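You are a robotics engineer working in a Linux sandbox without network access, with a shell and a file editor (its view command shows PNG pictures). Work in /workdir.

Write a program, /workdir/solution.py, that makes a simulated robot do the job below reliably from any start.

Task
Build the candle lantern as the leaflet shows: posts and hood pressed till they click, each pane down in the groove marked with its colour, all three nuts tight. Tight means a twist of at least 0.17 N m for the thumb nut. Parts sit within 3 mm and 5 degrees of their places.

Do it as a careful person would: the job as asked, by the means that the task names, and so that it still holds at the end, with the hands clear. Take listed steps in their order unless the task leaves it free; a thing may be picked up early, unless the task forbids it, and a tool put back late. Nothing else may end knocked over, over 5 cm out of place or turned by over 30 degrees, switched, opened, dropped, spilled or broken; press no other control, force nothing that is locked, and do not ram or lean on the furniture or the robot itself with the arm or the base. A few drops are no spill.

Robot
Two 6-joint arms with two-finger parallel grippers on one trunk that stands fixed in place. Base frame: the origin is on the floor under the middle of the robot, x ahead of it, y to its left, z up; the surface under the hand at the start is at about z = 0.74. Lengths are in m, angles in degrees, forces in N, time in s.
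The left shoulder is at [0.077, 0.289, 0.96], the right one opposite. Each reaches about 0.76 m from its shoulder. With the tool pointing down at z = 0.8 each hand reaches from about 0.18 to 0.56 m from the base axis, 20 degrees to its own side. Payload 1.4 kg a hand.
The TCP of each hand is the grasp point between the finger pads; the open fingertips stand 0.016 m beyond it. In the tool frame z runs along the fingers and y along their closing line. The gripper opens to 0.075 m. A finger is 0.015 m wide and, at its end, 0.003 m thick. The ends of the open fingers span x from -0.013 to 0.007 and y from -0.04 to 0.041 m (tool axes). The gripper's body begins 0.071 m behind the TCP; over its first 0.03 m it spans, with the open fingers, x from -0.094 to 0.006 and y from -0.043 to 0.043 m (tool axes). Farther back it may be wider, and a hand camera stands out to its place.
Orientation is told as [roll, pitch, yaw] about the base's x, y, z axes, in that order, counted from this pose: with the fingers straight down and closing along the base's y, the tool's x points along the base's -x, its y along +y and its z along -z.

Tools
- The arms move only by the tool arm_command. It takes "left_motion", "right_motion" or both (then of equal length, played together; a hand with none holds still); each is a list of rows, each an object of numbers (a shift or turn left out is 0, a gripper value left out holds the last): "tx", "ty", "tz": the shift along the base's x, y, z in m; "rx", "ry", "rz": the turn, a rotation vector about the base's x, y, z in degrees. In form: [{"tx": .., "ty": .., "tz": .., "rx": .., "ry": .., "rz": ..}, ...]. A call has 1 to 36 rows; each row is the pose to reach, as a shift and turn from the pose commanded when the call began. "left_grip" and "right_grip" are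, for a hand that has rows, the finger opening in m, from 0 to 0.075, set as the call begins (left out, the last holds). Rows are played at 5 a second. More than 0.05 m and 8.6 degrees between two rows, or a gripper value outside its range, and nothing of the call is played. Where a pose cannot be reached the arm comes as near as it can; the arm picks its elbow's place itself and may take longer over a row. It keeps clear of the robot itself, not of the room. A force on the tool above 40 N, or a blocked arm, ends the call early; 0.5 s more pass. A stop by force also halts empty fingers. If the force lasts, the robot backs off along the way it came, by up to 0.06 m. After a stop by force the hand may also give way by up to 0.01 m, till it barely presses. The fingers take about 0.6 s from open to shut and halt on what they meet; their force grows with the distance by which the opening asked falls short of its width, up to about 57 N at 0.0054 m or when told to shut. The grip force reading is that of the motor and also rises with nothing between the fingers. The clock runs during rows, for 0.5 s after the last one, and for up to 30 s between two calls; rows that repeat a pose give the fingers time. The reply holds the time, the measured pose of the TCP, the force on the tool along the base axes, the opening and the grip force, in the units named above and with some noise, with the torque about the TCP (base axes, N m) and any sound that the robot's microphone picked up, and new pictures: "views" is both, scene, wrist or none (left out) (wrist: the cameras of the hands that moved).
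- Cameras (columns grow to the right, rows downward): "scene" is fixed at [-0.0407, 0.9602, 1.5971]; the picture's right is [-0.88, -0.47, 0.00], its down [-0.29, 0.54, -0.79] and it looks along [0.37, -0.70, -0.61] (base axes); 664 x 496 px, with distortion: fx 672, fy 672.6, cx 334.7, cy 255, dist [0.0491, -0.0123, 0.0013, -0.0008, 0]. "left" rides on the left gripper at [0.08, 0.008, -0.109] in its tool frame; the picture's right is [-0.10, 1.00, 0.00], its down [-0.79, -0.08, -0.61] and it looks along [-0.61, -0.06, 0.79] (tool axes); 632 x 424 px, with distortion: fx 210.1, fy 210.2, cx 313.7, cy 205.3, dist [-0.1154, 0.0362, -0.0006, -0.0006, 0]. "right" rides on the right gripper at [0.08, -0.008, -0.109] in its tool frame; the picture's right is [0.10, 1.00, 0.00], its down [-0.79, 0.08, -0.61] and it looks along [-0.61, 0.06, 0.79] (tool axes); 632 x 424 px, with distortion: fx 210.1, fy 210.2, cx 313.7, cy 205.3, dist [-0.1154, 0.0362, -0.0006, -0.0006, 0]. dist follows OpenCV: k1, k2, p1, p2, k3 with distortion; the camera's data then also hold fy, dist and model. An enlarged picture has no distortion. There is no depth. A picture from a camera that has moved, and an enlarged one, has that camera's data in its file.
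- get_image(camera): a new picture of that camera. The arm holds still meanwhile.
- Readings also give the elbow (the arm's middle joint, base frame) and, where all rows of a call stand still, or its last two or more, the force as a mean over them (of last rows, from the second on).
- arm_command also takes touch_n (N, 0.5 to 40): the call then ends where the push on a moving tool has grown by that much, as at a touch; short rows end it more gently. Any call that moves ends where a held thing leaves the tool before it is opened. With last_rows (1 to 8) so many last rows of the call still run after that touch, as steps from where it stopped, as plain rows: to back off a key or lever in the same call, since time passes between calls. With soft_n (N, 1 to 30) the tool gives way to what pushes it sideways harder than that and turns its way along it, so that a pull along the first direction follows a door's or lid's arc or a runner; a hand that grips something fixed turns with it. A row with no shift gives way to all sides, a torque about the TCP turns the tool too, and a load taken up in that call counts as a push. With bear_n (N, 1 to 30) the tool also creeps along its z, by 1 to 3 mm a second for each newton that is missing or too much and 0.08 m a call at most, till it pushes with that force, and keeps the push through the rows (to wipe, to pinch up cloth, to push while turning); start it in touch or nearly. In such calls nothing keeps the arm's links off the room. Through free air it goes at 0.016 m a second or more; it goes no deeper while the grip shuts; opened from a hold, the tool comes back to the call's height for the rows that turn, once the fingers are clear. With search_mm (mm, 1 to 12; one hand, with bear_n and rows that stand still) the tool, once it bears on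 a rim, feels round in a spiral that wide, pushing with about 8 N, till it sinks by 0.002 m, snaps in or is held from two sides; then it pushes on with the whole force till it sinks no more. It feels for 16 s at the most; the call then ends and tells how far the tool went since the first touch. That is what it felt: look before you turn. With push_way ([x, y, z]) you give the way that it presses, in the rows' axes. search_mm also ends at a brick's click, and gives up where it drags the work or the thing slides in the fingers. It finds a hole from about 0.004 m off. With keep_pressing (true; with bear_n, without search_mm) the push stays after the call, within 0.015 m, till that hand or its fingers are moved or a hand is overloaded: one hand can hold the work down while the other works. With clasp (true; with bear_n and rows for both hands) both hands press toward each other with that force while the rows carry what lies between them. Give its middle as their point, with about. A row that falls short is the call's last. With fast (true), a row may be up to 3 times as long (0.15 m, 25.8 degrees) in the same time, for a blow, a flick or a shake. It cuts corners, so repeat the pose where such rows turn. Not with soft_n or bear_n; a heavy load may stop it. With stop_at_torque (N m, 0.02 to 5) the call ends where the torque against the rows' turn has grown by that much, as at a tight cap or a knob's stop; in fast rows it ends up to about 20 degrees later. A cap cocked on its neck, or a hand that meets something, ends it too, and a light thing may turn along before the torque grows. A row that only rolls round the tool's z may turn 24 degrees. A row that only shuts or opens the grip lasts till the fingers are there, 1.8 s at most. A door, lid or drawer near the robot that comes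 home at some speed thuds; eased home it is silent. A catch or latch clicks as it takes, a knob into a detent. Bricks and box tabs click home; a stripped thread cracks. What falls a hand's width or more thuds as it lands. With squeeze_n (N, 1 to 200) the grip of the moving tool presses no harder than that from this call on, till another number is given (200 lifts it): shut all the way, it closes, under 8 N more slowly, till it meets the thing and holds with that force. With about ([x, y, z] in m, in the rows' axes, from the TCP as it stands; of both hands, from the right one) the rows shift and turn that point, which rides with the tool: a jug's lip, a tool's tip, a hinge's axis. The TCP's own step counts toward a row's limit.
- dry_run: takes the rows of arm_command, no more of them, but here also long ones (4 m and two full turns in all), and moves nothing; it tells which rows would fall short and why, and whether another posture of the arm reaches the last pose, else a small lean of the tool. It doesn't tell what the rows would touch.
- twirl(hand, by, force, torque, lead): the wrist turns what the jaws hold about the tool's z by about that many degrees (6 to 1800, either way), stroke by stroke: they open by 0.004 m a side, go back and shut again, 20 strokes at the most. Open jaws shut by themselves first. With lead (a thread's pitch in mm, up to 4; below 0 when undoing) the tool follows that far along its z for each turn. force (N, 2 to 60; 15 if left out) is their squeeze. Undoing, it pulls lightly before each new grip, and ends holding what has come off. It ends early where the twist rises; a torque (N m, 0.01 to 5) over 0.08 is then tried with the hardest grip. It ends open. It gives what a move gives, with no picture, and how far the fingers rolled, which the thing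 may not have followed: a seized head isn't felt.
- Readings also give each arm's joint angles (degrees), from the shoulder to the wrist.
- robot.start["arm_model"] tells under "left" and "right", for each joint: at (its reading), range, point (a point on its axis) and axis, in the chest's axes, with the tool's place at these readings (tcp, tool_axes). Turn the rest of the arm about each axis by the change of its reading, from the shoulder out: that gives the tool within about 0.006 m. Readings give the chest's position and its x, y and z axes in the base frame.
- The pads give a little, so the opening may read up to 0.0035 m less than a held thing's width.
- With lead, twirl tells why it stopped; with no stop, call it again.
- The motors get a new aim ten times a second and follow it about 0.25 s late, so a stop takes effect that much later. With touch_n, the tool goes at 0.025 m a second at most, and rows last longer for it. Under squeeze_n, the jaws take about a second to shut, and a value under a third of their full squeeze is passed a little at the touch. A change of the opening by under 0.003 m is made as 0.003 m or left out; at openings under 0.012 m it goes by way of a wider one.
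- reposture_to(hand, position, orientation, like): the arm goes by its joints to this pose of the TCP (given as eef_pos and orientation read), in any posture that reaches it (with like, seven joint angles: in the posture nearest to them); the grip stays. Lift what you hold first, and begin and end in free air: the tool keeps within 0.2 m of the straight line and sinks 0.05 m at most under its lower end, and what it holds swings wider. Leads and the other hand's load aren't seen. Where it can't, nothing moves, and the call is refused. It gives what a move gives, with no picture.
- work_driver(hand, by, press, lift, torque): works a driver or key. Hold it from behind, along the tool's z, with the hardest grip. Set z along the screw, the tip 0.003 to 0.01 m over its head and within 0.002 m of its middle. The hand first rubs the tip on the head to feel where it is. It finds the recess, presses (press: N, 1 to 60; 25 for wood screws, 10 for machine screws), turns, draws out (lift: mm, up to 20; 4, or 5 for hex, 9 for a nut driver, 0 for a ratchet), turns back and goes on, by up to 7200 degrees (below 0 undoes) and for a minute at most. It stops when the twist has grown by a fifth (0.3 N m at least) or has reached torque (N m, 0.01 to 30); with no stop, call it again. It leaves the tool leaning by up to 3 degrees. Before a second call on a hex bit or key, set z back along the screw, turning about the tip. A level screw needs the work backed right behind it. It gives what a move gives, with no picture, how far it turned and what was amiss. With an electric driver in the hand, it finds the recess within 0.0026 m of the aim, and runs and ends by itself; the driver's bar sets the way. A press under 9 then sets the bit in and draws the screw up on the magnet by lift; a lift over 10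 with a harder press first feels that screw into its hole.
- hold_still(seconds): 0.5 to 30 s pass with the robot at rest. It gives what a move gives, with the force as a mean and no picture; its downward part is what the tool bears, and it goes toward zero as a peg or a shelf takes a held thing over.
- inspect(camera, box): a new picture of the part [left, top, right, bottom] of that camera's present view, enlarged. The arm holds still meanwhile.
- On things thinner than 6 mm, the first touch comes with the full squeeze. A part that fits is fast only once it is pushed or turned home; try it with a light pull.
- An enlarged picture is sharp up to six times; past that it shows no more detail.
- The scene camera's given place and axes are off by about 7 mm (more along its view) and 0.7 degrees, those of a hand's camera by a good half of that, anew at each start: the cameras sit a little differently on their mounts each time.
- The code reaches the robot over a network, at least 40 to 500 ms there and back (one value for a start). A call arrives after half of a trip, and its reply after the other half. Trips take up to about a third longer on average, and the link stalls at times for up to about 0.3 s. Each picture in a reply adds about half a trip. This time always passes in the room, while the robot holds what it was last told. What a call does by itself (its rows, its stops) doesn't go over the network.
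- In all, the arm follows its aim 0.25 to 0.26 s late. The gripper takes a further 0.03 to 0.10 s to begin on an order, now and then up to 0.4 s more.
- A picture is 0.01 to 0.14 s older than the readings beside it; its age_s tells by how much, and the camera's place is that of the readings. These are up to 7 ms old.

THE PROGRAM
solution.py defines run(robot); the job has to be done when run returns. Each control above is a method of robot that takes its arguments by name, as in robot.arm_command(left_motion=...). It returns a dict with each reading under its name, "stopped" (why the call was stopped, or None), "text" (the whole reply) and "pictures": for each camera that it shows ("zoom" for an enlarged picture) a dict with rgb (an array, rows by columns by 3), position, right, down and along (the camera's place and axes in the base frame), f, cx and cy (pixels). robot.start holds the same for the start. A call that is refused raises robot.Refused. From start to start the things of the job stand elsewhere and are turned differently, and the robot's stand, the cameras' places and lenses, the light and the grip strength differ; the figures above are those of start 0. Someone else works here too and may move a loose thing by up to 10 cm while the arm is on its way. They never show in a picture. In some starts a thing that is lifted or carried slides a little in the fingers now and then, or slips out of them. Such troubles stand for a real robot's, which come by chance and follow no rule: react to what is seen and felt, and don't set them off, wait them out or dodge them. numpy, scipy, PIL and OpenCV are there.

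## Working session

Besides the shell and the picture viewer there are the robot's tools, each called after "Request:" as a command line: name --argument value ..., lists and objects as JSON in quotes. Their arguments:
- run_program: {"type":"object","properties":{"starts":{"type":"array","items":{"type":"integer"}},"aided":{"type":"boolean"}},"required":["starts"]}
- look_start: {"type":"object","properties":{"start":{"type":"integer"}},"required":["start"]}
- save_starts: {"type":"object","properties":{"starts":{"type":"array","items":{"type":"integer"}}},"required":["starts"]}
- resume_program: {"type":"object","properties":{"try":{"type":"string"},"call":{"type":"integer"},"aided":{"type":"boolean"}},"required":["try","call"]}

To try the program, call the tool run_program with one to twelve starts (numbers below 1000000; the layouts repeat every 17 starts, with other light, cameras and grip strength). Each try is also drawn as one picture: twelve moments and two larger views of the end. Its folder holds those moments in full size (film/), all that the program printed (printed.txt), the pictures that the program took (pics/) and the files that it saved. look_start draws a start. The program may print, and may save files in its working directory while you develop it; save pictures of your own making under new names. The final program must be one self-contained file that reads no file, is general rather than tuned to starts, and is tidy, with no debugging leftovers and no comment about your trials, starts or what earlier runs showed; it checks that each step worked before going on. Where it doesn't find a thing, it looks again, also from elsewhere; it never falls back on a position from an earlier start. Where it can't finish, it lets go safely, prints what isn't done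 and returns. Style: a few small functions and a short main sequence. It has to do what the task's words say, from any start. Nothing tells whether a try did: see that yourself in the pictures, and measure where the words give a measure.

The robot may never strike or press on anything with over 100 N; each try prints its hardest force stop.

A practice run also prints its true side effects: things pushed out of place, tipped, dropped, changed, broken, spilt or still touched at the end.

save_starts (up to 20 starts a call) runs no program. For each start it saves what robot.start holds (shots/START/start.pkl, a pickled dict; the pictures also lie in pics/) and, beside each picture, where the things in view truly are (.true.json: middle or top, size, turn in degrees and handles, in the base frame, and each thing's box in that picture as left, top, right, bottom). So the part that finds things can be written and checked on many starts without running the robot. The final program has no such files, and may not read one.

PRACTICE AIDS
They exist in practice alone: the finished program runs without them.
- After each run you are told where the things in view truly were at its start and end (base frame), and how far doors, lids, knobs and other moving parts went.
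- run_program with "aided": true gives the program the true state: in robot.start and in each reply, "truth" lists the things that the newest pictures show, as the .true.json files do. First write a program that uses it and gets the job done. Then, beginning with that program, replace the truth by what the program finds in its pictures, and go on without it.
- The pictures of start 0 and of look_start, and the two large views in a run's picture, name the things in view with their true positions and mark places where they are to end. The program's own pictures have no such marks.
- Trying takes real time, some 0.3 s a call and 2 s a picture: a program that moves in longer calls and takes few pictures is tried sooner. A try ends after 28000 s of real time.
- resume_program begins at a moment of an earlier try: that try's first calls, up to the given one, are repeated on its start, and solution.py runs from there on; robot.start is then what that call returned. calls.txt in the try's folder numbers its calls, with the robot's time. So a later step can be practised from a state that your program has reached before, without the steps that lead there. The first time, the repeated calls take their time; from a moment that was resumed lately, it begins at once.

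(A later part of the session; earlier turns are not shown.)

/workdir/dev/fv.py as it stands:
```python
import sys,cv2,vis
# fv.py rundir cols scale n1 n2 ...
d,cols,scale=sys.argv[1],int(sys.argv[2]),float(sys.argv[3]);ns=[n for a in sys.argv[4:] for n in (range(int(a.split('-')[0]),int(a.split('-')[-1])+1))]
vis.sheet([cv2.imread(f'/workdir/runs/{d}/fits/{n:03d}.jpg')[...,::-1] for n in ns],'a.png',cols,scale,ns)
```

```bash
cd /workdir/runs && awk '/\[c9([5-7][0-9]) /' 019_start0/log.txt | grep "glide\|off\|RIM" | cut -c1-200; grep -B12 -A3 "SEATED nut" 019_start{0,6,11,12}/log.txt | grep "off\|SEATED\|pressed" | cut -c1-120; cd ../dev && python3 fv.py 019_start0 1 1.0 612 628
```

```text
[c950 1778s cpu192]     glide right miss [-0.02  0.22 -0.19 -0.03  0.22 -0.04] lead [-0.4 -1.  -1.   1.   0.5  1. ] mm [-1.1  0.2  0.6] w 0.47
[c952 1778s cpu193]     off [-0.4  0.4 12.7] [-0.1 -0.   0. ]
[c953 1780s cpu193]     glide right miss [ 0.03  0.13 -0.2   0.4  -0.08 -0.09] lead [ 0.3  1.   1.  -1.   1.   0.7] mm [0.9 0.4 1.2] w 0.45
[c955 1780s cpu193]     off [ 1.9  0.8 11.5] [ 0.  -0.5  0.1]
[c956 1782s cpu193]     glide right miss [ 0.07  0.07 -0.21  0.12 -0.08 -0.1 ] lead [-0.3  0.8 -1.   1.  -0.5  0.4] mm [-0.2 -0.   0.3] w 0.45
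[c958 1782s cpu194]     off [ 0.6  0.8 11.3] [ 0.1 -0.1  0. ]
[c959 1786s cpu194]     glide right miss [-0.11  0.15  0.65 -0.18  0.06  0.04] lead [ 0.1  1.   1.  -1.  -1.   0.7] mm [0.  3.1 5.2] w 0.45
[c959 1786s cpu194]     off [2.4 2.1 3.7] [-0.  -0.6  0.2]
[c961 1786s cpu194]     off [3.  0.6 4.9] [-0.  -0.7 -0. ]
[c961 1786s cpu194] RIM nut 0.0055
[c962 1788s cpu194]     glide right miss [ 0.09  0.11  0.15 -0.12  0.12 -0.08] lead [-0.2 -1.  -1.   1.  -0.5  1. ] mm [ 1.  -0.4  1.6] w 0.45
[c964 1788s cpu195]     off [ 0.7  0.9 13.7] [ 0.1 -0.1  0.1]
[c965 1791s cpu195]     glide right miss [-0.05  0.11  0.04  0.11  0.09  0.01] lead [ 0.   0.1  1.  -1.  -1.   0.6] mm [-0.4  1.2  1.4] w 0.44
[c967 1791s cpu196]     off [ 1.4  0.5 11.7] [ 0.  -0.3 -0.1]
[c968 1793s cpu196]     glide right miss [-0.08  0.11 -0.58 -0.29  0.14  0.04] lead [-0.2 -0.2  1.   1.  -0.2  1. ] mm [-3.7 -1.  -3.2] w 0.45
[c970 1793s cpu196]     off [-3.3  0.9  7.6] [0.1 0.8 0.1]
[c971 1796s cpu196]     glide right miss [-0.09  0.13 -0.17  0.12  0.03 -0.08] lead [ 0.2  0.5  0.2 -1.  -0.5  0.8] mm [-1.1  1.3  1. ] w 0.45
[c973 1796s cpu197]     off [0.8 0.5 9.4] [ 0.  -0.2 -0.1]
[c974 1799s cpu197]     glide right miss [-0.03  0.36  0.29 -0.34  0.15 -0.03] lead [ 0.1  1.   1.  -1.  -0.4  1. ] mm [-0.2  0.5  4.7] w 0.45
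[c974 1799s cpu197]     off [0.3 0.4 3.2] [-0.2 -0.3  0. ]
[c976 1799s cpu198]     off [1.3 0.2 4.6] [-0.1 -0.4 -0.1]
[c976 1799s cpu198] RIM nut 0.0055
[c978 1802s cpu198]     glide left miss [-0.12  0.15 -0.18  0.22  0.25  0.11] lead [ 1.  1. -1.  1. -1. -1.] mm [ 0.  -0.   0.1] w 0.00
[c979 1804s cpu198]     glide right miss [ 0.06  0.17 -0.38  0.39  0.06 -0.09] lead [-0.7  0.6 -1.   1.   0.5  1. ] mm [-0.1  0.6  0.6] w 0.45
019_start0/log.txt-[c814 1460s cpu177]     off [ 0.6 -2.   1.3] [-0.3 -0.2  0. ]
019_start0/log.txt-[c815 1461s cpu177]     off [ 0.6 -2.4  0.9] [-0.1 -0.2 -0.1]
019_start0/log.txt-[c816 1463s cpu177]     pressed 5
019_start0/log.txt-[c816 1463s cpu177]     off [ 0.6 -3.4  0.2] [-0.2 -0.2 -0.2]
019_start0/log.txt-[c821 1466s cpu178]     off [ 0.1 -1.1  0.7] [-0.1  0.1  0.1]
019_start0/log.txt:[c821 1466s cpu178] SEATED nut [ 0.1 -1.1  0.7] 0.2
019_start0/log.txt-[c1034 1898s cpu213]     off [-2.2 -0.3  0.2] [-0.2  0.3 -0.1]
019_start0/log.txt-[c1035 1900s cpu213]     off [-2.1  0.5  0.1] [-0.2  0.3 -0. ]
019_start0/log.txt-[c1036 1901s cpu213]     pressed 5
019_start0/log.txt-[c1036 1901s cpu213]     off [-2.9  1.9 -0.5] [-0.3  0.4  0.3]
019_start0/log.txt-[c1041 1905s cpu214]     off [-1.1  0.1  0.3] [-0.   0.4  0.1]
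019_start0/log.txt:[c1041 1905s cpu214] SEATED nut [-1.1  0.1  0.3] 0.4
019_start6/log.txt-[c716 1217s cpu154]     off [-0.6  0.3  0.5] [0.2 0.  0.1]
019_start6/log.txt-[c717 1218s cpu154]     off [-0.7 -0.6  0.4] [ 0.2 -0.1 -0.2]
019_start6/log.txt-[c718 1219s cpu154]     pressed 5
019_start6/log.txt-[c718 1219s cpu154]     off [-0.8  0.4  0.1] [ 0.1 -0.  -0. ]
019_start6/log.txt-[c723 1223s cpu155]     off [-0.4  0.4  0.3] [ 0.1 -0.1  0.1]
019_start6/log.txt:[c723 1223s cpu155] SEATED nut [-0.4  0.4  0.3] 0.1
019_start6/log.txt-[c839 1508s cpu164]     off [-0.7 -0.9  0.5] [-0.1 -0.1  0. ]
019_start6/log.txt-[c840 1509s cpu164]     off [-0.5  0.   0.2] [-0.1 -0.1  0.1]
019_start6/log.txt-[c841 1510s cpu164]     pressed 5
019_start6/log.txt-[c841 1510s cpu164]     off [-0.8 -0.3 -0. ] [-0.1 -0.1  0.1]
019_start6/log.txt-[c846 1514s cpu165]     off [-0.1 -0.   0.3] [-0.4  0.4 -0.1]
019_start6/log.txt:[c846 1514s cpu165] SEATED nut [-0.1 -0.   0.3] 0.6
019_start6/log.txt-[c967 1793s cpu173]     off [-1.1  0.2 -0.3] [-0.1  0.   0.2]
019_start6/log.txt-[c968 1795s cpu173]     off [-1.2  0.1 -0.4] [-0.   0.   0.1]
019_start6/log.txt-[c969 1796s cpu173]     pressed 5
019_start6/log.txt-[c969 1796s cpu173]     off [-1.1  0.5 -0.4] [-0.1  0.   0.2]
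019_start6/log.txt-[c974 1799s cpu174]     off [-0.9  0.4 -0.1] [-0.2  0.2  0. ]
019_start6/log.txt:[c974 1799s cpu174] SEATED nut [-0.9  0.4 -0.1] 0.3
019_start11/log.txt-[c822 1381s cpu177]     off [-0.   0.7  0.9] [ 0.2 -0.2  0.2]
019_start11/log.txt-[c823 1382s cpu177]     off [0.  0.6 0.9] [ 0.1 -0.3  0.2]
019_start11/log.txt-[c824 1384s cpu177]     pressed 5
019_start11/log.txt-[c824 1384s cpu177]     off [-0.5  1.4  0.4] [ 0.1 -0.1  0.3]
019_start11/log.txt-[c829 1387s cpu178]     off [0.1 0.7 0.7] [ 0.2 -0.4  0.5]
019_start11/log.txt:[c829 1387s cpu178] SEATED nut [0.1 0.7 0.7] 0.4
019_start11/log.txt-[c943 1664s cpu190]     off [-0.7  1.5  0. ] [ 0.1 -0.1  0.1]
019_start11/log.txt-[c944 1665s cpu190]     off [-0.5  1.6  0. ] [ 0.1 -0.1  0.2]
019_start11/log.txt-[c945 1666s cpu190]     pressed 5
019_start11/log.txt-[c945 1666s cpu190]     off [-1.   0.7 -0.3] [0.1 0.  0. ]
019_start11/log.txt-[c950 1670s cpu191]     off [-0.3  1.   0.2] [0.  0.5 0.1]
019_start11/log.txt:[c950 1670s cpu191] SEATED nut [-0.3  1.   0.2] 0.5
019_start11/log.txt-[c1055 1943s cpu198]     off [-1.1  0.7 -0. ] [0.1 0.2 0.2]
019_start11/log.txt-[c1056 1944s cpu198]     off [-0.9  1.3 -0. ] [0.  0.2 0.1]
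019_start11/log.txt-[c1057 1946s cpu198]     pressed 5
019_start11/log.txt-[c1057 1946s cpu198]     off [-1.1  0.9 -0. ] [ 0.1  0.3 -0.1]
019_start11/log.txt-[c1062 1950s cpu198]     off [-0.8  0.8 -0.1] [ 0.1  0.5 -0.3]
019_start11/log.txt:[c1062 1950s cpu198] SEATED nut [-0.8  0.8 -0.1] 0.5
019_start12/log.txt-[c918 1367s cpu196]     off [0.  1.2 0.6] [ 0.2 -0.2  0.1]
019_start12/log.txt-[c919 1368s cpu196]     off [0.1 0.  0.4] [ 0.2 -0.2  0. ]
019_start12/log.txt-[c920 1369s cpu196]     pressed 5
019_start12/log.txt-[c920 1369s cpu196]     off [-0.7 -0.5 -0.2] [ 0.1  0.  -0. ]
019_start12/log.txt-[c925 1373s cpu197]     off [-0.3  0.7  0.5] [ 0.   0.3 -0. ]
019_start12/log.txt:[c925 1373s cpu197] SEATED nut [-0.3  0.7  0.5] 0.3
019_start12/log.txt-[c1029 1637s cpu207]     off [-0.2 -0.3 -0.6] [ 0.2 -0.2  0. ]
019_start12/log.txt-[c1030 1639s cpu207]     off [-0.4  0.1 -0.8] [ 0.1 -0.2  0. ]
019_start12/log.txt-[c1031 1640s cpu207]     pressed 5
019_start12/log.txt-[c1031 1640s cpu207]     off [-0.6 -0.6 -1.4] [ 0.1 -0.1 -0.1]
019_start12/log.txt-[c1036 1643s cpu207]     off [ 0.3  0.6 -0.1] [ 0.1  0.2 -0.5]
019_start12/log.txt:[c1036 1643s cpu207] SEATED nut [ 0.3  0.6 -0.1] 0.2
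019_start12/log.txt-[c1173 1926s cpu221]     off [ 0.  -1.2 -0.6] [ 0.2 -0.2 -0.5]
019_start12/log.txt-[c1174 1927s cpu221]     off [-0.   0.1 -0.1] [ 0.1 -0.3 -0.4]
019_start12/log.txt-[c1175 1929s cpu221]     pressed 5
019_start12/log.txt-[c1175 1929s cpu221]     off [-0.2 -0.2 -0.3] [ 0.1 -0.3 -0.3]
019_start12/log.txt-[c1180 1932s cpu222]     off [0.3 0.7 0.4] [ 0.3 -0.1 -0.3]
019_start12/log.txt:[c1180 1932s cpu222] SEATED nut [0.3 0.7 0.4] 0.3
```

View /workdir/tmp/a.png

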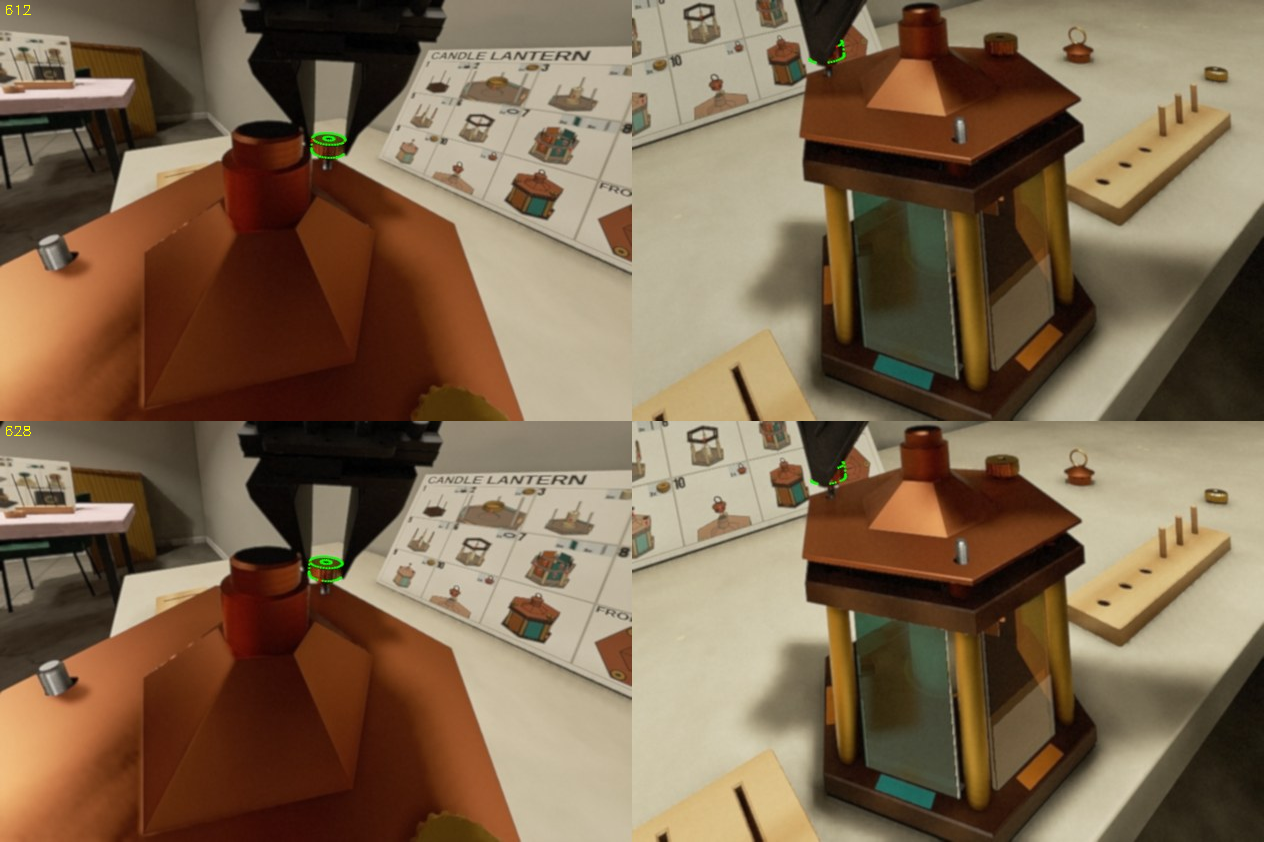

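```bash
cd /workdir/runs && for s in 0 1 2 4 6 8 11 12 13; do grep -v "fit#\|stops so far" 019_start$s/log.txt | grep -B6 "RIM" | grep "off\|RIM\|glide" | awk -v s=$s '{sub(/^\[c/,"c"); sub(/ [0-9]+s cpu[0-9]+\] +/," "); print s, $0}' | grep -B4 RIM | sed 's/lead.*mm/mm/' | paste - - - - - | cut -c1-260; done 2>/dev/null | sed 's/\t[0-9]* c[0-9]*/ |/g' | head -60
```

```text
0 c934 off [-0.1  0.7  9.9] [-0.   0.2 -0.1] | glide right miss [ 0.01  0.54 -0.11 -0.1   0.13 -0.01] mm [-0.3 -0.2  4.5] w 0.48 | off [-0.2 -0.   3. ] [-0.1 -0.4 -0.1] | off [-0.  -0.1  3.3] [-0.2 -0.3 -0.2] | RIM nut 0.0055
-- | off [-0.8  0.8  8.8] [0.1 0.3 0. ] | glide right miss [-0.02  0.21  0.59 -0.7   0.   -0.04] mm [-0.5  0.4  4.5] w 0.47 | off [0.  0.6 3. ] [-0.  -0.1  0.1] | off [0.5 0.4 4. ] [-0.  -0.1 -0.1]
0 c949 RIM nut 0.0055	-- | off [ 0.6  0.8 11.3] [ 0.1 -0.1  0. ] | glide right miss [-0.11  0.15  0.65 -0.18  0.06  0.04] mm [0.  3.1 5.2] w 0.45 | off [2.4 2.1 3.7] [-0.  -0.6  0.2]
0 c961 off [3.  0.6 4.9] [-0.  -0.7 -0. ] | RIM nut 0.0055	-- | off [0.8 0.5 9.4] [ 0.  -0.2 -0.1] | glide right miss [-0.03  0.36  0.29 -0.34  0.15 -0.03] mm [-0.2  0.5  4.7] w 0.45
0 c974 off [0.3 0.4 3.2] [-0.2 -0.3  0. ] | off [1.3 0.2 4.6] [-0.1 -0.4 -0.1] | RIM nut 0.0055		
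1 c326 off [-0.1 -1.1 10.7] [ 0.2  0.1 -0.1] | glide right miss [-0.02  0.25  0.9  -0.73  0.16 -0.05] mm [ 2.2 -0.2  6.3] w 0.74 | off [ 2.  -2.2  8.3] [-0.2 -0.4 -0.1] | off [ 2.6 -1.5  9.1] [-0.1 -0.4 -0. ] | RIM post 0.009
-- | off [ 0.5 -0.7 11.2] [-0.4  0.4 -0.3] | glide right miss [ 0.1  -0.01  1.17 -1.49  0.05 -0.03] mm [ 0.8 -0.2  4.3] w 0.52 | off [ 0.5 -0.7  2.8] [-0.1  0.3 -0.1] | off [0.5 0.4 3.6] [-0.1  0.4 -0.1]
1 c811 RIM nut 0.0055	-- | off [-0.1  0.3 10.8] [0.2 0.1 0. ] | glide right miss [-0.05  0.43  0.17 -0.28 -0.04 -0.05] mm [-0.4  0.5  4.7] w 0.42 | off [0.2 0.7 3.3] [-0.  -0.3  0.1]
1 c936 off [ 0.6 -0.   4.2] [ 0.1 -0.3  0. ] | RIM nut 0.0055	-- | off [ 0.8 -0.5 13.7] [-0.  -0.  -0.1] | glide right miss [ 0.01  0.31  0.6  -0.63  0.03 -0.04] mm [ 0.9 -0.2  5.6] w 0.44
1 c943 off [ 0.5 -0.8  4.1] [-0.1 -0.3 -0.1] | off [ 1.  -0.5  4.6] [-0.  -0.1 -0.1] | RIM nut 0.0055	-- | off [ 0.6 -0.3 13.2] [ 0.  -0.1 -0.1]
1 c952 glide right miss [-0.02  0.4   0.36 -0.45  0.    0.01] mm [0.2 0.1 5.3] w 0.44 | off [ 0.3 -0.1  3.8] [-0.  -0.3 -0.1] | off [ 0.8 -0.3  4.6] [-0.  -0.2 -0.1] | RIM nut 0.0055	--
1 c960 off [-0.4 -0.1 10.4] [-0. -0. -0.] | glide right miss [ 0.13  0.48  0.02 -0.23 -0.01 -0.06] mm [ 1.2 -1.8  4.3] w 0.45 | off [-0.4 -2.2  2.8] [-0.1 -0.3 -0.2] | off [0.2 0.  3.8] [-0.  -0.2  0. ] | RIM nut 0.0055
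-- | off [-0.1  1.9 16.9] [-0.1 -0.2  0. ] | glide right miss [-0.04  1.58  1.26 -1.66  0.14  0.07] mm [-1.3  0.2 17.8] w 0.06 | off [-0.   1.3 16.4] [-0.3 -1.1  0.1] | off [ 0.1  1.7 16.8] [-0.2 -1.1  0.2]
1 c1079 RIM nut 0.0055	-- | off [ 0.5  0.9 17. ] [ 0.1 -0.1 -0. ] | glide right miss [ 0.04  1.91  0.76 -0.96  0.15  0.08] mm [ 0.7  0.2 18.2] w -0.17 | off [ 1.  -0.5 16.8] [-0.4 -1.7 -0.1]
1 c1094 off [ 1.4  0.6 17.2] [-0.2 -1.7  0. ] | RIM nut 0.0055	-- | off [ 1.   0.4 17.1] [-0.1 -0.5  0. ] | glide right miss [ 0.04  1.44  1.45 -1.49  0.07 -0.14] mm [ 0.9  0.5 17.7] w -0.27
1 c1101 off [ 1.2 -0.6 16.2] [-0.3 -1.4  0.1] | off [ 1.4  0.2 17. ] [-0.3 -1.4  0.1] | RIM nut 0.0055	-- | off [ 2.1 -0.5 17. ] [-0.2 -0.8 -0.1]
1 c1119 glide right miss [-0.13  1.49  1.39 -1.25  0.23  0.04] mm [ 0.4  1.7 17.8] w -0.44 | off [ 2.2  0.3 16.4] [-0.5 -1.6  0. ] | off [ 2.4 -0.6 17. ] [-0.3 -1.6  0. ] | RIM nut 0.0055	
2 c292 off [ -0.1  -0.3 136.3] [-0.1  0.2 -0.1] | glide right miss [ 0.03  0.26  0.79 -0.   -0.31  0.03] mm [1.4 1.9 7.4] w 0.59 | off [  4.1   1.6 133.5] [ 0.4 -1.   0.1] | off [  4.3   1.3 133.8] [ 0.2 -0.9  0.1] | RIM sleeve 0.133
4 c168 off [0.3 0.8 9.9] [-0.  -0.3  0.2] | glide right miss [-0.01  0.7  -0.02  0.29  0.03  0.06] mm [2.3 2.4 6.4] w 0.74 | off [ 3.6 -1.2  4.5] [-0.4 -0.9  0. ] | off [ 3.9 -1.1  4.2] [-0.3 -1.7  0.1] | RIM cup 0.005
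-- | off [-1.4 -0.9  6.5] [ 0.1  0.5 -0.1] | glide right miss [-0.03  0.35  0.3  -0.43 -0.02  0.13] mm [1.  0.8 4.3] w 0.68 | off [ 1.2 -0.6  2.4] [-0.1 -0.2 -0.1] | off [ 1.4 -1.   2.7] [-0.  -0.6 -0.2]
4 c189 RIM cup 0.005	-- | off [ -0.4  -1.8 135.1] [ 0.1  0.1 -0.2] | glide right miss [-0.03  0.55 -0.04  0.03 -0.    0.04] mm [ 0.3 -0.6  4.8] w 0.58 | off [  0.7   0.  130.8] [ 0.2 -0.5 -0.1]
4 c316 off [  0.8  -0.4 131.1] [ 0.2 -0.5 -0.1] | RIM sleeve 0.133	-- | off [ -0.1  -0.9 134.5] [ 0.  -0.1 -0.2] | glide right miss [-0.07  0.24  0.59 -0.44  0.07 -0.05] mm [ 0.4 -0.1  4.9] w 0.58
4 c332 off [  1.    0.2 130.9] [-0.  -0.4 -0. ] | off [  1.1   0.1 131.6] [ 0.2 -0.4 -0. ] | RIM sleeve 0.133	-- | off [-0.2 -1.7 11.3] [ 0.1 -0.1 -0.1]
4 c403 glide right miss [-0.09  0.53 -0.15 -0.19 -0.04  0.09] mm [-0.4 -0.3  4.1] w 0.71 | off [-0.   0.2  6.1] [ 0.1 -0.2 -0. ] | off [ 0.2 -0.1  6.2] [ 0.2 -0.1 -0. ] | RIM post 0.009	--
4 c411 off [ 0.9 -0.  12.9] [ 0.3 -0.3 -0. ] | glide right miss [-0.11  0.55 -0.13 -0.15 -0.11  0.06] mm [-0.7  0.7  4.4] w 0.69 | off [0.4 1.3 6.4] [ 0.2 -0.3  0.1] | off [0.3 0.1 6.7] [ 0.3 -0.2  0. ] | RIM post 0.009
8 c557 off [-0.1  0.1 11.1] [ 0.2  0.1 -0.2] | glide right miss [-0.05  0.46  0.25 -0.37  0.08  0.08] mm [0.2 0.5 4.7] w 0.50 | off [-0.3  1.3  5.3] [ 0.4  0.  -0.1] | off [-0.   1.4  6. ] [ 0.6 -0.  -0.3] | RIM pane 0.0075
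-- | off [ -0.2   0.7 119.4] [ 0.  -0.1  0.1] | glide left miss [ 0.11  0.34  0.54 -0.43  0.02 -0.09] mm [-0.9 -1.   4.9] w 0.41 | off [  0.6   1.9 113.4] [ 0.2  0.3 -0. ] | off [ -1.    0.9 113.2] [0.2 0.4 0.1]
8 c599 RIM pane 0.1155	-- | off [-0.1  1.4  8.9] [0.  0.1 0. ] | glide left miss [-0.02  0.18  0.87 -0.45  0.12  0.15] mm [ 2.7 -1.5  6. ] w 0.44 | off [ 3.3 -0.3  4.6] [-0.1 -0.6 -0.2]
8 c947 off [3.5 1.1 4.9] [-0.  -0.7  0. ] | RIM nut 0.0055			
11 c335 off [-1.5 -1.5 10.9] [ 0.1  0.2 -0.2] | glide right miss [ 0.03  0.22  0.81 -0.98 -0.06  0.02] mm [ 1.  -0.6  5.7] w 0.74 | off [ 0.6 -0.9  7.7] [ 0.1 -0.1 -0.2] | off [ 1.3 -0.8  8.1] [ 0.1 -0.4 -0.1] | RIM post 0.009
-- | off [-1.5 -0.5  9.8] [ 0.1  0.2 -0.1] | glide right miss [-0.07  0.35  0.37 -0.66 -0.03  0.07] mm [-0.3  0.2  4.8] w 0.71 | off [0.  0.5 6.8] [ 0.1 -0.1 -0.1] | off [ 0.5 -0.2  6.8] [ 0.1 -0.4 -0.1]
11 c356 RIM post 0.009	-- | off [-0.5  0.4 11.8] [ 0.4 -0.1 -0. ] | glide right miss [ 0.08  0.62 -0.08 -0.17 -0.07 -0.12] mm [-0.1 -0.2  4.5] w 0.47 | off [0.  0.7 5. ] [0.4 0.  0.1]
11 c545 off [-0.7  0.9  5.2] [0.5 0.  0.1] | RIM pane 0.0075	-- | off [-0.3 -1.2  7.7] [-0.   0.2 -0.2] | glide right miss [-0.11  0.54  0.24 -0.35 -0.11 -0.18] mm [0.2 0.7 5. ] w 0.53
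11 c810 off [0.7 0.5 3.5] [ 0.  -0.5  0.2] | off [ 0.9 -0.1  3.8] [ 0.  -0.8  0. ] | RIM nut 0.0055	-- | off [ 1.3  0.4 10.3] [-0.1 -0.  -0. ]
11 c931 glide left miss [-0.03  0.35  0.77 -0.77 -0.06  0.  ] mm [1.3 0.2 6.3] w 0.36 | off [1.3 0.7 4.8] [ 0.  -0.4  0.1] | off [1.7 0.3 4.7] [-0.  -0.3  0. ] | RIM nut 0.0055	--
11 c1180 off [-0.2  0.8 15.2] [-0.   0.1  0.1] | glide right miss [-0.09  0.1   0.79 -0.67  0.19 -0.01] mm [-0.3  1.6  4.9] w 0.36 | off [0.8 1.4 8.2] [-0.1 -0.3  0.1] | off [0.8 0.4 8.1] [-0.1 -0.4  0. ] | RIM hood 0.0103
12 c197 off [-0.4 -2.2  8.8] [ 0.1  0.  -0. ] | glide right miss [ 0.11  0.21  0.67 -1.05 -0.24 -0.09] mm [ 1.6 -0.5  4.1] w 0.86 | off [ 0.3 -1.6  2.1] [ 0.3  0.  -0. ] | off [ 0.7 -1.5  2.9] [ 0.2  0.1 -0.1] | RIM cup 0.005
-- | off [-1.9 -1.6  6.3] [ 0.1  0.5 -0.2] | glide right miss [-0.    0.44  0.47 -0.41  0.07  0.04] mm [3.3 0.7 5.6] w 0.89 | off [ 2.3 -2.8  3.7] [-0.3 -0.5 -0.2] | off [ 3.1 -3.2  4.7] [-0.3 -0.8 -0.2]
12 c218 RIM cup 0.005	-- | off [-0.6 -1.2  7.5] [0.1 0.1 0. ] | glide right miss [ 0.07  0.36  0.51 -0.94 -0.15 -0.1 ] mm [ 1.5 -0.5  4.6] w 0.90 | off [ 0.2 -1.6  2.6] [ 0.1 -0.  -0. ]
12 c236 off [ 0.8 -1.5  2.9] [ 0.1  0.  -0.1] | RIM cup 0.005	-- | off [-0.3 -0.9 10.4] [ 0.1  0.  -0. ] | glide right miss [ 0.06  0.41  0.54 -0.75 -0.11  0.01] mm [2.3 0.3 5.4] w 0.91
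12 c243 off [ 1.4 -1.9  3.4] [ 0.1 -0.3 -0.1] | off [ 1.9 -1.6  3.9] [ 0.  -0.3 -0.1] | RIM cup 0.005	-- | off [ 0.6 -0.9 12.5] [ 0.1 -0.1 -0.2]
12 c521 glide right miss [ 0.12  0.46  0.03 -0.31 -0.12 -0.02] mm [ 1.5 -1.5  4.2] w 0.83 | off [ 0.2 -1.8  6.2] [ 0.2 -0.2 -0.2] | off [ 0.3 -0.7  6.6] [ 0.2 -0.2 -0.2] | RIM post 0.009	--
12 c1145 off [-0.9 -1.4  9.5] [-0.   0.2 -0.1] | glide right miss [ 0.03  0.86 -0.34 -0.05 -0.08 -0.05] mm [ 0.6 -1.5  5. ] w 0.53 | off [-0.6 -1.4  3.5] [ 0.1 -0.4 -0.1] | off [-0.1 -1.   4.2] [ 0.1 -0.4 -0.1] | RIM nut 0.0055
-- | off [ 0.5 -1.3  7. ] [ 0.  -0.1 -0.2] | glide right miss [-0.07  0.95 -0.4  -0.09 -0.05  0.03] mm [-0.4 -1.2  5.3] w 0.59 | off [-1.1 -0.4  3.8] [ 0.1 -0.4 -0.1] | off [-0.1 -1.1  4.3] [ 0.1 -0.4 -0.2]
12 c1166 RIM nut 0.0055				
13 c416 off [-0.   0.7 15. ] [-0.1 -0.1 -0. ] | glide right miss [-0.01  0.53 -0.11 -0.21  0.07 -0.  ] mm [-1.1  0.5  4.4] w 0.68 | off [0.2 1.  6.4] [-0.1 -0.2  0.1] | off [-0.1  0.5  6.5] [-0.1 -0.1  0.2] | RIM post 0.009
```

```bash
cd /workdir/runs && awk '/\[c(17[5-9]|1[89][0-9]|2[0-4][0-9]) /' 019_start12/log.txt | grep -v "register" | cut -c1-170 | head -70
```

```text
[c175 340s cpu55]     glide right miss [ 0.23 -1.24  1.3  -0.6  -0.27 -0.16] lead [ 1. -1.  1. -1. -1. -1.] mm [ 0.8 -2.9 -4.9] w 0.00
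[c176 341s cpu55] grasped cup 0.0492
[c178 344s cpu55]     glide right miss [ 0.04 -1.08  1.31 -0.3  -0.17 -0.1 ] lead [ 0.1 -1.  -1.   1.   0.  -0.2] mm [ 3.3 -1.2 -2.9] w 0.77
[c178 344s cpu56] travel right cost 0.32 rows 30 of 5
[c179 352s cpu56]     glide right miss [ 0.33 -0.55  0.75 -0.54 -0.31 -0.53] lead [ 1.   1.   1.  -1.   0.8  0.5] mm [ 3.3 -2.  -1.5] w 0.83
[c179 352s cpu56] travel left cost 0.00 rows 19 of 1
[c180 357s cpu56]     glide left miss [-0.03 -0.12 -0.    0.04 -0.04 -0.49] lead [-1. -1.  1. -1. -1. -1.] mm [ 0.3  0.7 -0.6] w 0.00
[c182 357s cpu57]   fit#99 measure cup right+left q=0.61 at [0.3959 0.0422 0.7658] d [0.8 1.4 1. ] [ 0.3 -0.1 -0. ]
[c182 357s cpu57]   fit#100 measure cup right+left q=0.60 at [0.396  0.0423 0.7658] d [1.  1.4 1. ] [ 0.4 -0.2 -0. ]
[c182 357s cpu57]     off [ 1.1 -2.1 14.9] [ 0.1 -0.2  0.2]
[c183 359s cpu57]     glide right miss [ 0.37 -0.12  0.51 -0.31 -0.43 -0.37] lead [ 1.   0.4  1.  -1.  -1.  -1. ] mm [ 3.5 -1.3  1.1] w 0.79
[c185 359s cpu58]   fit#103 measure cup right+left q=0.60 at [0.3968 0.0414 0.7659] d [0.1 0.1 0. ] [ 0.1 -0.  -0. ]
[c185 359s cpu58]   fit#104 measure cup right+left q=0.61 at [0.3968 0.0413 0.7659] d [0.2 0.  0. ] [ 0.1 -0.1 -0. ]
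[c185 359s cpu58]     off [ 1.4 -2.1 14.8] [ 0.1 -0.3  0.2]
[c186 361s cpu58]     glide right miss [ 0.04 -0.47  0.33  0.1  -0.14 -0.13] lead [ 1.  1.  1. -1. -1. -1.] mm [ 1.6 -0.2 -2.2] w 0.80
[c188 361s cpu58]   fit#107 measure cup right+left q=0.53 at [0.3961 0.041  0.7583] d [-0.  -0.2 -0. ] [-0.  0. -0.]
[c188 361s cpu59]   fit#108 measure cup right+left q=0.53 at [0.3961 0.041  0.7583] d [-0.  -0.2 -0. ] [-0.1  0.1 -0. ]
[c188 361s cpu59]     off [ 0.3 -2.4  7.6] [ 0.1 -0.   0. ]
[c189 363s cpu59]     glide right miss [ 0.23 -0.4   0.21 -0.07 -0.27 -0.29] lead [ 1. -1.  1.  1. -1. -1.] mm [ 1.8 -1.9 -2.3] w 0.85
[c191 363s cpu59]   fit#111 measure cup right+left q=0.58 at [0.3956 0.0404 0.76  ] d [0.1 0.1 0.1] [ 0.1 -0.1 -0. ]
[c191 363s cpu59]   fit#112 measure cup right+left q=0.58 at [0.3957 0.0404 0.76  ] d [0.1 0.1 0.1] [ 0.2 -0.1 -0. ]
[c191 363s cpu59]     off [-0.6 -2.   8.7] [ 0.2  0.  -0. ]
[c192 365s cpu59]     glide right miss [ 0.15 -0.09  0.25 -0.31 -0.17 -0.16] lead [ 1.  -0.9  1.  -1.  -1.  -1. ] mm [ 1.4 -1.5  0. ] w 0.86
[c194 365s cpu60]   fit#115 measure cup right+left q=0.57 at [0.3956 0.0408 0.7599] d [ 0.  0. -0.] [-0.  0. -0.]
[c194 365s cpu60]   fit#116 measure cup right+left q=0.57 at [0.3957 0.0407 0.7599] d [ 0. -0. -0.] [-0. -0. -0.]
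[c194 365s cpu60]     off [-0.4 -2.2  8.8] [ 0.1  0.  -0. ]
[c195 367s cpu60]     glide right miss [ 0.18 -0.05  0.29 -0.4  -0.19 -0.25] lead [ 1.  -0.9  1.  -1.  -1.  -1. ] mm [ 1.7 -1.7  0.4] w 0.86
[c197 367s cpu60]   fit#119 measure cup right+left q=0.56 at [0.3955 0.0408 0.7602] d [ 0. -0. -0.] [-0. -0. -0.]
[c197 367s cpu61]   fit#120 measure cup right+left q=0.57 at [0.3956 0.0408 0.7602] d [ 0.  -0.1 -0. ] [-0. -0. -0.]
[c197 367s cpu61]     off [-0.4 -2.2  8.8] [ 0.1  0.  -0. ]
[c198 370s cpu61]     glide right miss [ 0.11  0.21  0.67 -1.05 -0.24 -0.09] lead [ 1.  1.  1. -1. -1. -1.] mm [ 1.6 -0.5  4.1] w 0.86
[c198 370s cpu61]     off [ 0.3 -1.6  2.1] [ 0.3  0.  -0. ]
[c200 370s cpu61]   fit#123 measure cup right+left q=0.54 at [0.3953 0.0421 0.7539] d [-0.  -0.  -0.3] [-0.2  0.1  0. ]
[c200 370s cpu61]   fit#124 measure cup right+left q=0.55 at [0.3953 0.0421 0.7539] d [-0.  -0.1 -0.3] [-0.3  0.1 -0. ]
[c200 370s cpu61]     off [ 0.7 -1.5  2.9] [ 0.2  0.1 -0.1]
[c200 370s cpu61] RIM cup 0.005
[c201 372s cpu61]     glide right miss [ 0.2  -0.28  0.05 -0.19 -0.27 -0.08] lead [ 1.  -1.   1.   1.  -1.  -0.9] mm [ 0.6 -2.5 -2.3] w 0.90
[c203 372s cpu62]   fit#127 measure cup right+left q=0.59 at [0.3945 0.0398 0.7623] d [ 0.  -0.1  0.3] [-0.1  0.  -0. ]
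[c203 372s cpu62]   fit#128 measure cup right+left q=0.59 at [0.3945 0.0397 0.7623] d [ 0.  -0.2  0.3] [-0.1  0.1 -0. ]
[c203 372s cpu62]     off [-1.7 -0.7 11. ] [ 0.3  0.4 -0.1]
[c204 374s cpu62]     glide right miss [-0.03  0.06  0.08  0.32 -0.11 -0.05] lead [ 1.   0.5  1.  -1.  -1.  -1. ] mm [1.9 0.8 1. ] w 0.87
[c206 374s cpu62]   fit#131 measure cup right+left q=0.57 at [0.3973 0.0426 0.762 ] d [0.  0.1 0. ] [ 0.1 -0.1  0. ]
[c206 374s cpu63]   fit#132 measure cup right+left q=0.57 at [0.3973 0.0426 0.762 ] d [-0.   0.2  0. ] [ 0.2 -0.   0. ]
[c206 374s cpu63]     off [ 2.5 -2.3 11.3] [-0.1 -0.8 -0.1]
[c207 376s cpu63]     glide right miss [ 0.06 -0.14 -0.11  0.2   0.02 -0.1 ] lead [ 1.   1.  -1.   1.  -1.  -0.6] mm [ 1.1 -1.6 -1.6] w 0.88
[c209 376s cpu63]   fit#135 measure cup right+left q=0.58 at [0.3954 0.0403 0.7609] d [-0.  -0.1  0. ] [-0.1  0.  -0. ]
[c209 376s cpu63]   fit#136 measure cup right+left q=0.58 at [0.3954 0.0402 0.761 ] d [-0.  -0.1  0.1] [-0.1  0.1 -0. ]
[c209 376s cpu63]     off [-0.9 -2.   9.9] [-0.1  0.1 -0.2]
[c210 378s cpu63]     glide right miss [ 0.06 -0.32  0.13  0.31 -0.   -0.01] lead [ 1.   1.   1.  -1.   0.4 -1. ] mm [ 2.1 -0.7 -1.8] w 0.88
[c212 378s cpu64]   fit#139 measure cup right+left q=0.53 at [0.3963 0.0417 0.758 ] d [-0. -0. -0.] [ 0.1 -0.1 -0. ]
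[c212 378s cpu64]   fit#140 measure cup right+left q=0.53 at [0.3963 0.0418 0.758 ] d [-0.   0.1 -0. ] [ 0.2 -0.   0. ]
[c212 378s cpu64]     off [ 1.2 -2.7  7.2] [-0.1 -0.3 -0.2]
[c213 380s cpu64]     glide right miss [ 0.13 -0.19  0.04 -0.2  -0.08 -0.13] lead [ 1.  -0.7  1.   1.   0.1 -0.9] mm [ 0.8 -2.4 -1.7] w 0.89
[c215 380s cpu65]   fit#143 measure cup right+left q=0.56 at [0.3943 0.0397 0.7577] d [-0.1 -0.1  0. ] [-0.2  0.1  0. ]
[c215 380s cpu65]   fit#144 measure cup right+left q=0.56 at [0.3943 0.0397 0.7577] d [-0.1 -0.1  0. ] [-0.3  0.1  0. ]
[c215 380s cpu65]     off [-1.9 -1.6  6.3] [ 0.1  0.5 -0.2]
[c216 383s cpu65]     glide right miss [-0.    0.44  0.47 -0.41  0.07  0.04] lead [ 1.   1.   1.  -1.   0.7 -1. ] mm [3.3 0.7 5.6] w 0.89
[c216 383s cpu65]     off [ 2.3 -2.8  3.7] [-0.3 -0.5 -0.2]
[c218 383s cpu65]   fit#147 measure cup right+left q=0.51 at [0.3976 0.0433 0.7557] d [ 0.1  0.2 -0.1] [ 0.1 -0.1  0. ]
[c218 383s cpu65]   fit#148 measure cup right+left q=0.51 at [0.3976 0.0434 0.7557] d [ 0.1  0.3 -0.1] [ 0.3 -0.2  0. ]
[c218 383s cpu65]     off [ 3.1 -3.2  4.7] [-0.3 -0.8 -0.2]
[c218 383s cpu65] RIM cup 0.005
[c219 385s cpu65]     glide right miss [ 0.13 -0.32  0.27  0.15 -0.13 -0.02] lead [ 1.  -1.  -1.   1.   0.4 -0.8] mm [ 2.4 -0.6 -1.3] w 0.88
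[c221 385s cpu66]   fit#151 measure cup right+left q=0.59 at [0.3958 0.0417 0.7635] d [0.  0.1 0.2] [ 0.1 -0.  -0. ]
[c221 385s cpu66]   fit#152 measure cup right+left q=0.58 at [0.3958 0.0417 0.7635] d [0.  0.1 0.2] [ 0.1 -0.1 -0. ]
[c221 385s cpu66]     off [ 0.4 -2.1 12.1] [-0.1 -0.3 -0.2]
[c222 387s cpu66]     glide right miss [ 0.1  -0.18  0.09  0.21  0.02 -0.05] lead [ 1.   1.   0.1 -0.5  0.  -0.5] mm [ 2.2 -1.1 -1. ] w 0.89
[c224 387s cpu67]   fit#155 measure cup right+left q=0.59 at [0.3957 0.0414 0.7601] d [-0.1 -0.2 -0.1] [-0.1  0.1 -0. ]
[c224 387s cpu67]   fit#156 measure cup right+left q=0.59 at [0.3957 0.0414 0.7601] d [-0.1 -0.2 -0.1] [-0.2  0.2 -0. ]
[c224 387s cpu67]     off [ 0.6 -2.3  9.1] [-0.1  0.  -0.2]
```

```bash
cd /workdir/runs && nproc && free -g | head -2 && for s in 0 1 2 4 6 7 8 9 10 11 12 13; do d=019_start$s; echo $s $(stat -c %y $d/fits/001.jpg | cut -c12-19) $(stat -c %y $d/log.txt | cut -c12-19) calls $(wc -l < $d/calls.txt) pics $(grep -c inspect $d/calls.txt) sim $(tail -1 $d/calls.txt | cut -d' ' -f2); done; ls -l --time-style=full-iso 019_start11/*.cell | awk '{print $7,$9}'; du -sh /workdir/runs; df -h /workdir | tail -1
```

```text
2
               total        used        free      shared  buff/cache   available
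Mem:               3           0           3           0           0           3
0 00:18:45 01:29:27 calls 1153 pics 402 sim 2202.2
1 00:18:09 01:31:52 calls 1184 pics 457 sim 2314.8
2 00:17:29 00:48:29 calls 569 pics 214 sim 1126.7
4 00:18:07 01:19:35 calls 1122 pics 437 sim 2080.1
6 00:18:03 01:32:44 calls 1104 pics 319 sim 2111.3
7 00:17:31 00:44:58 calls 527 pics 270 sim 1192.1
8 00:17:32 01:38:55 calls 1278 pics 391 sim 2373.3
9 00:17:34 00:29:12 calls 233 pics 89 sim 454.0
10 00:18:46 00:21:35 calls 46 pics 26 sim 110.0
11 00:18:41 01:38:03 calls 1210 pics 409 sim 2288.5
12 00:18:06 01:37:01 calls 1312 pics 454 sim 2248.8
13 00:18:49 01:13:34 calls 796 pics 316 sim 1973.9
00:24:12.258996084 019_start11/ck0098.cell
00:26:39.947742311 019_start11/ck0156.cell
00:28:06.745434371 019_start11/ck0191.cell
00:29:28.472539066 019_start11/ck0220.cell
00:30:40.127929685 019_start11/ck0246.cell
00:31:50.184784559 019_start11/ck0272.cell
00:33:25.251203503 019_start11/ck0308.cell
00:35:58.125451600 019_start11/ck0375.cell
00:37:32.211919373 019_start11/ck0410.cell
00:38:54.794439830 019_start11/ck0439.cell
00:41:06.942752484 019_start11/ck0483.cell
00:45:43.268609523 019_start11/ck0559.cell
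00:47:41.800395668 019_start11/ck0595.cell
00:49:33.205655538 019_start11/ck0631.cell
00:51:09.049033425 019_start11/ck0664.cell
00:53:54.567946290 019_start11/ck0714.cell
00:56:10.261240012 019_start11/ck0756.cell
00:57:32.595860574 019_start11/ck0782.cell
01:07:11.551099206 019_start11/ck0902.cell
01:21:03.792368410 019_start11/ck1032.cell
01:34:25.340792494 019_start11/ck1141.cell
01:37:49.929587263 019_start11/ck1205.cell
4.8G	/workdir/runs
/dev/vda        252G  6.7G   75G   9% /
```

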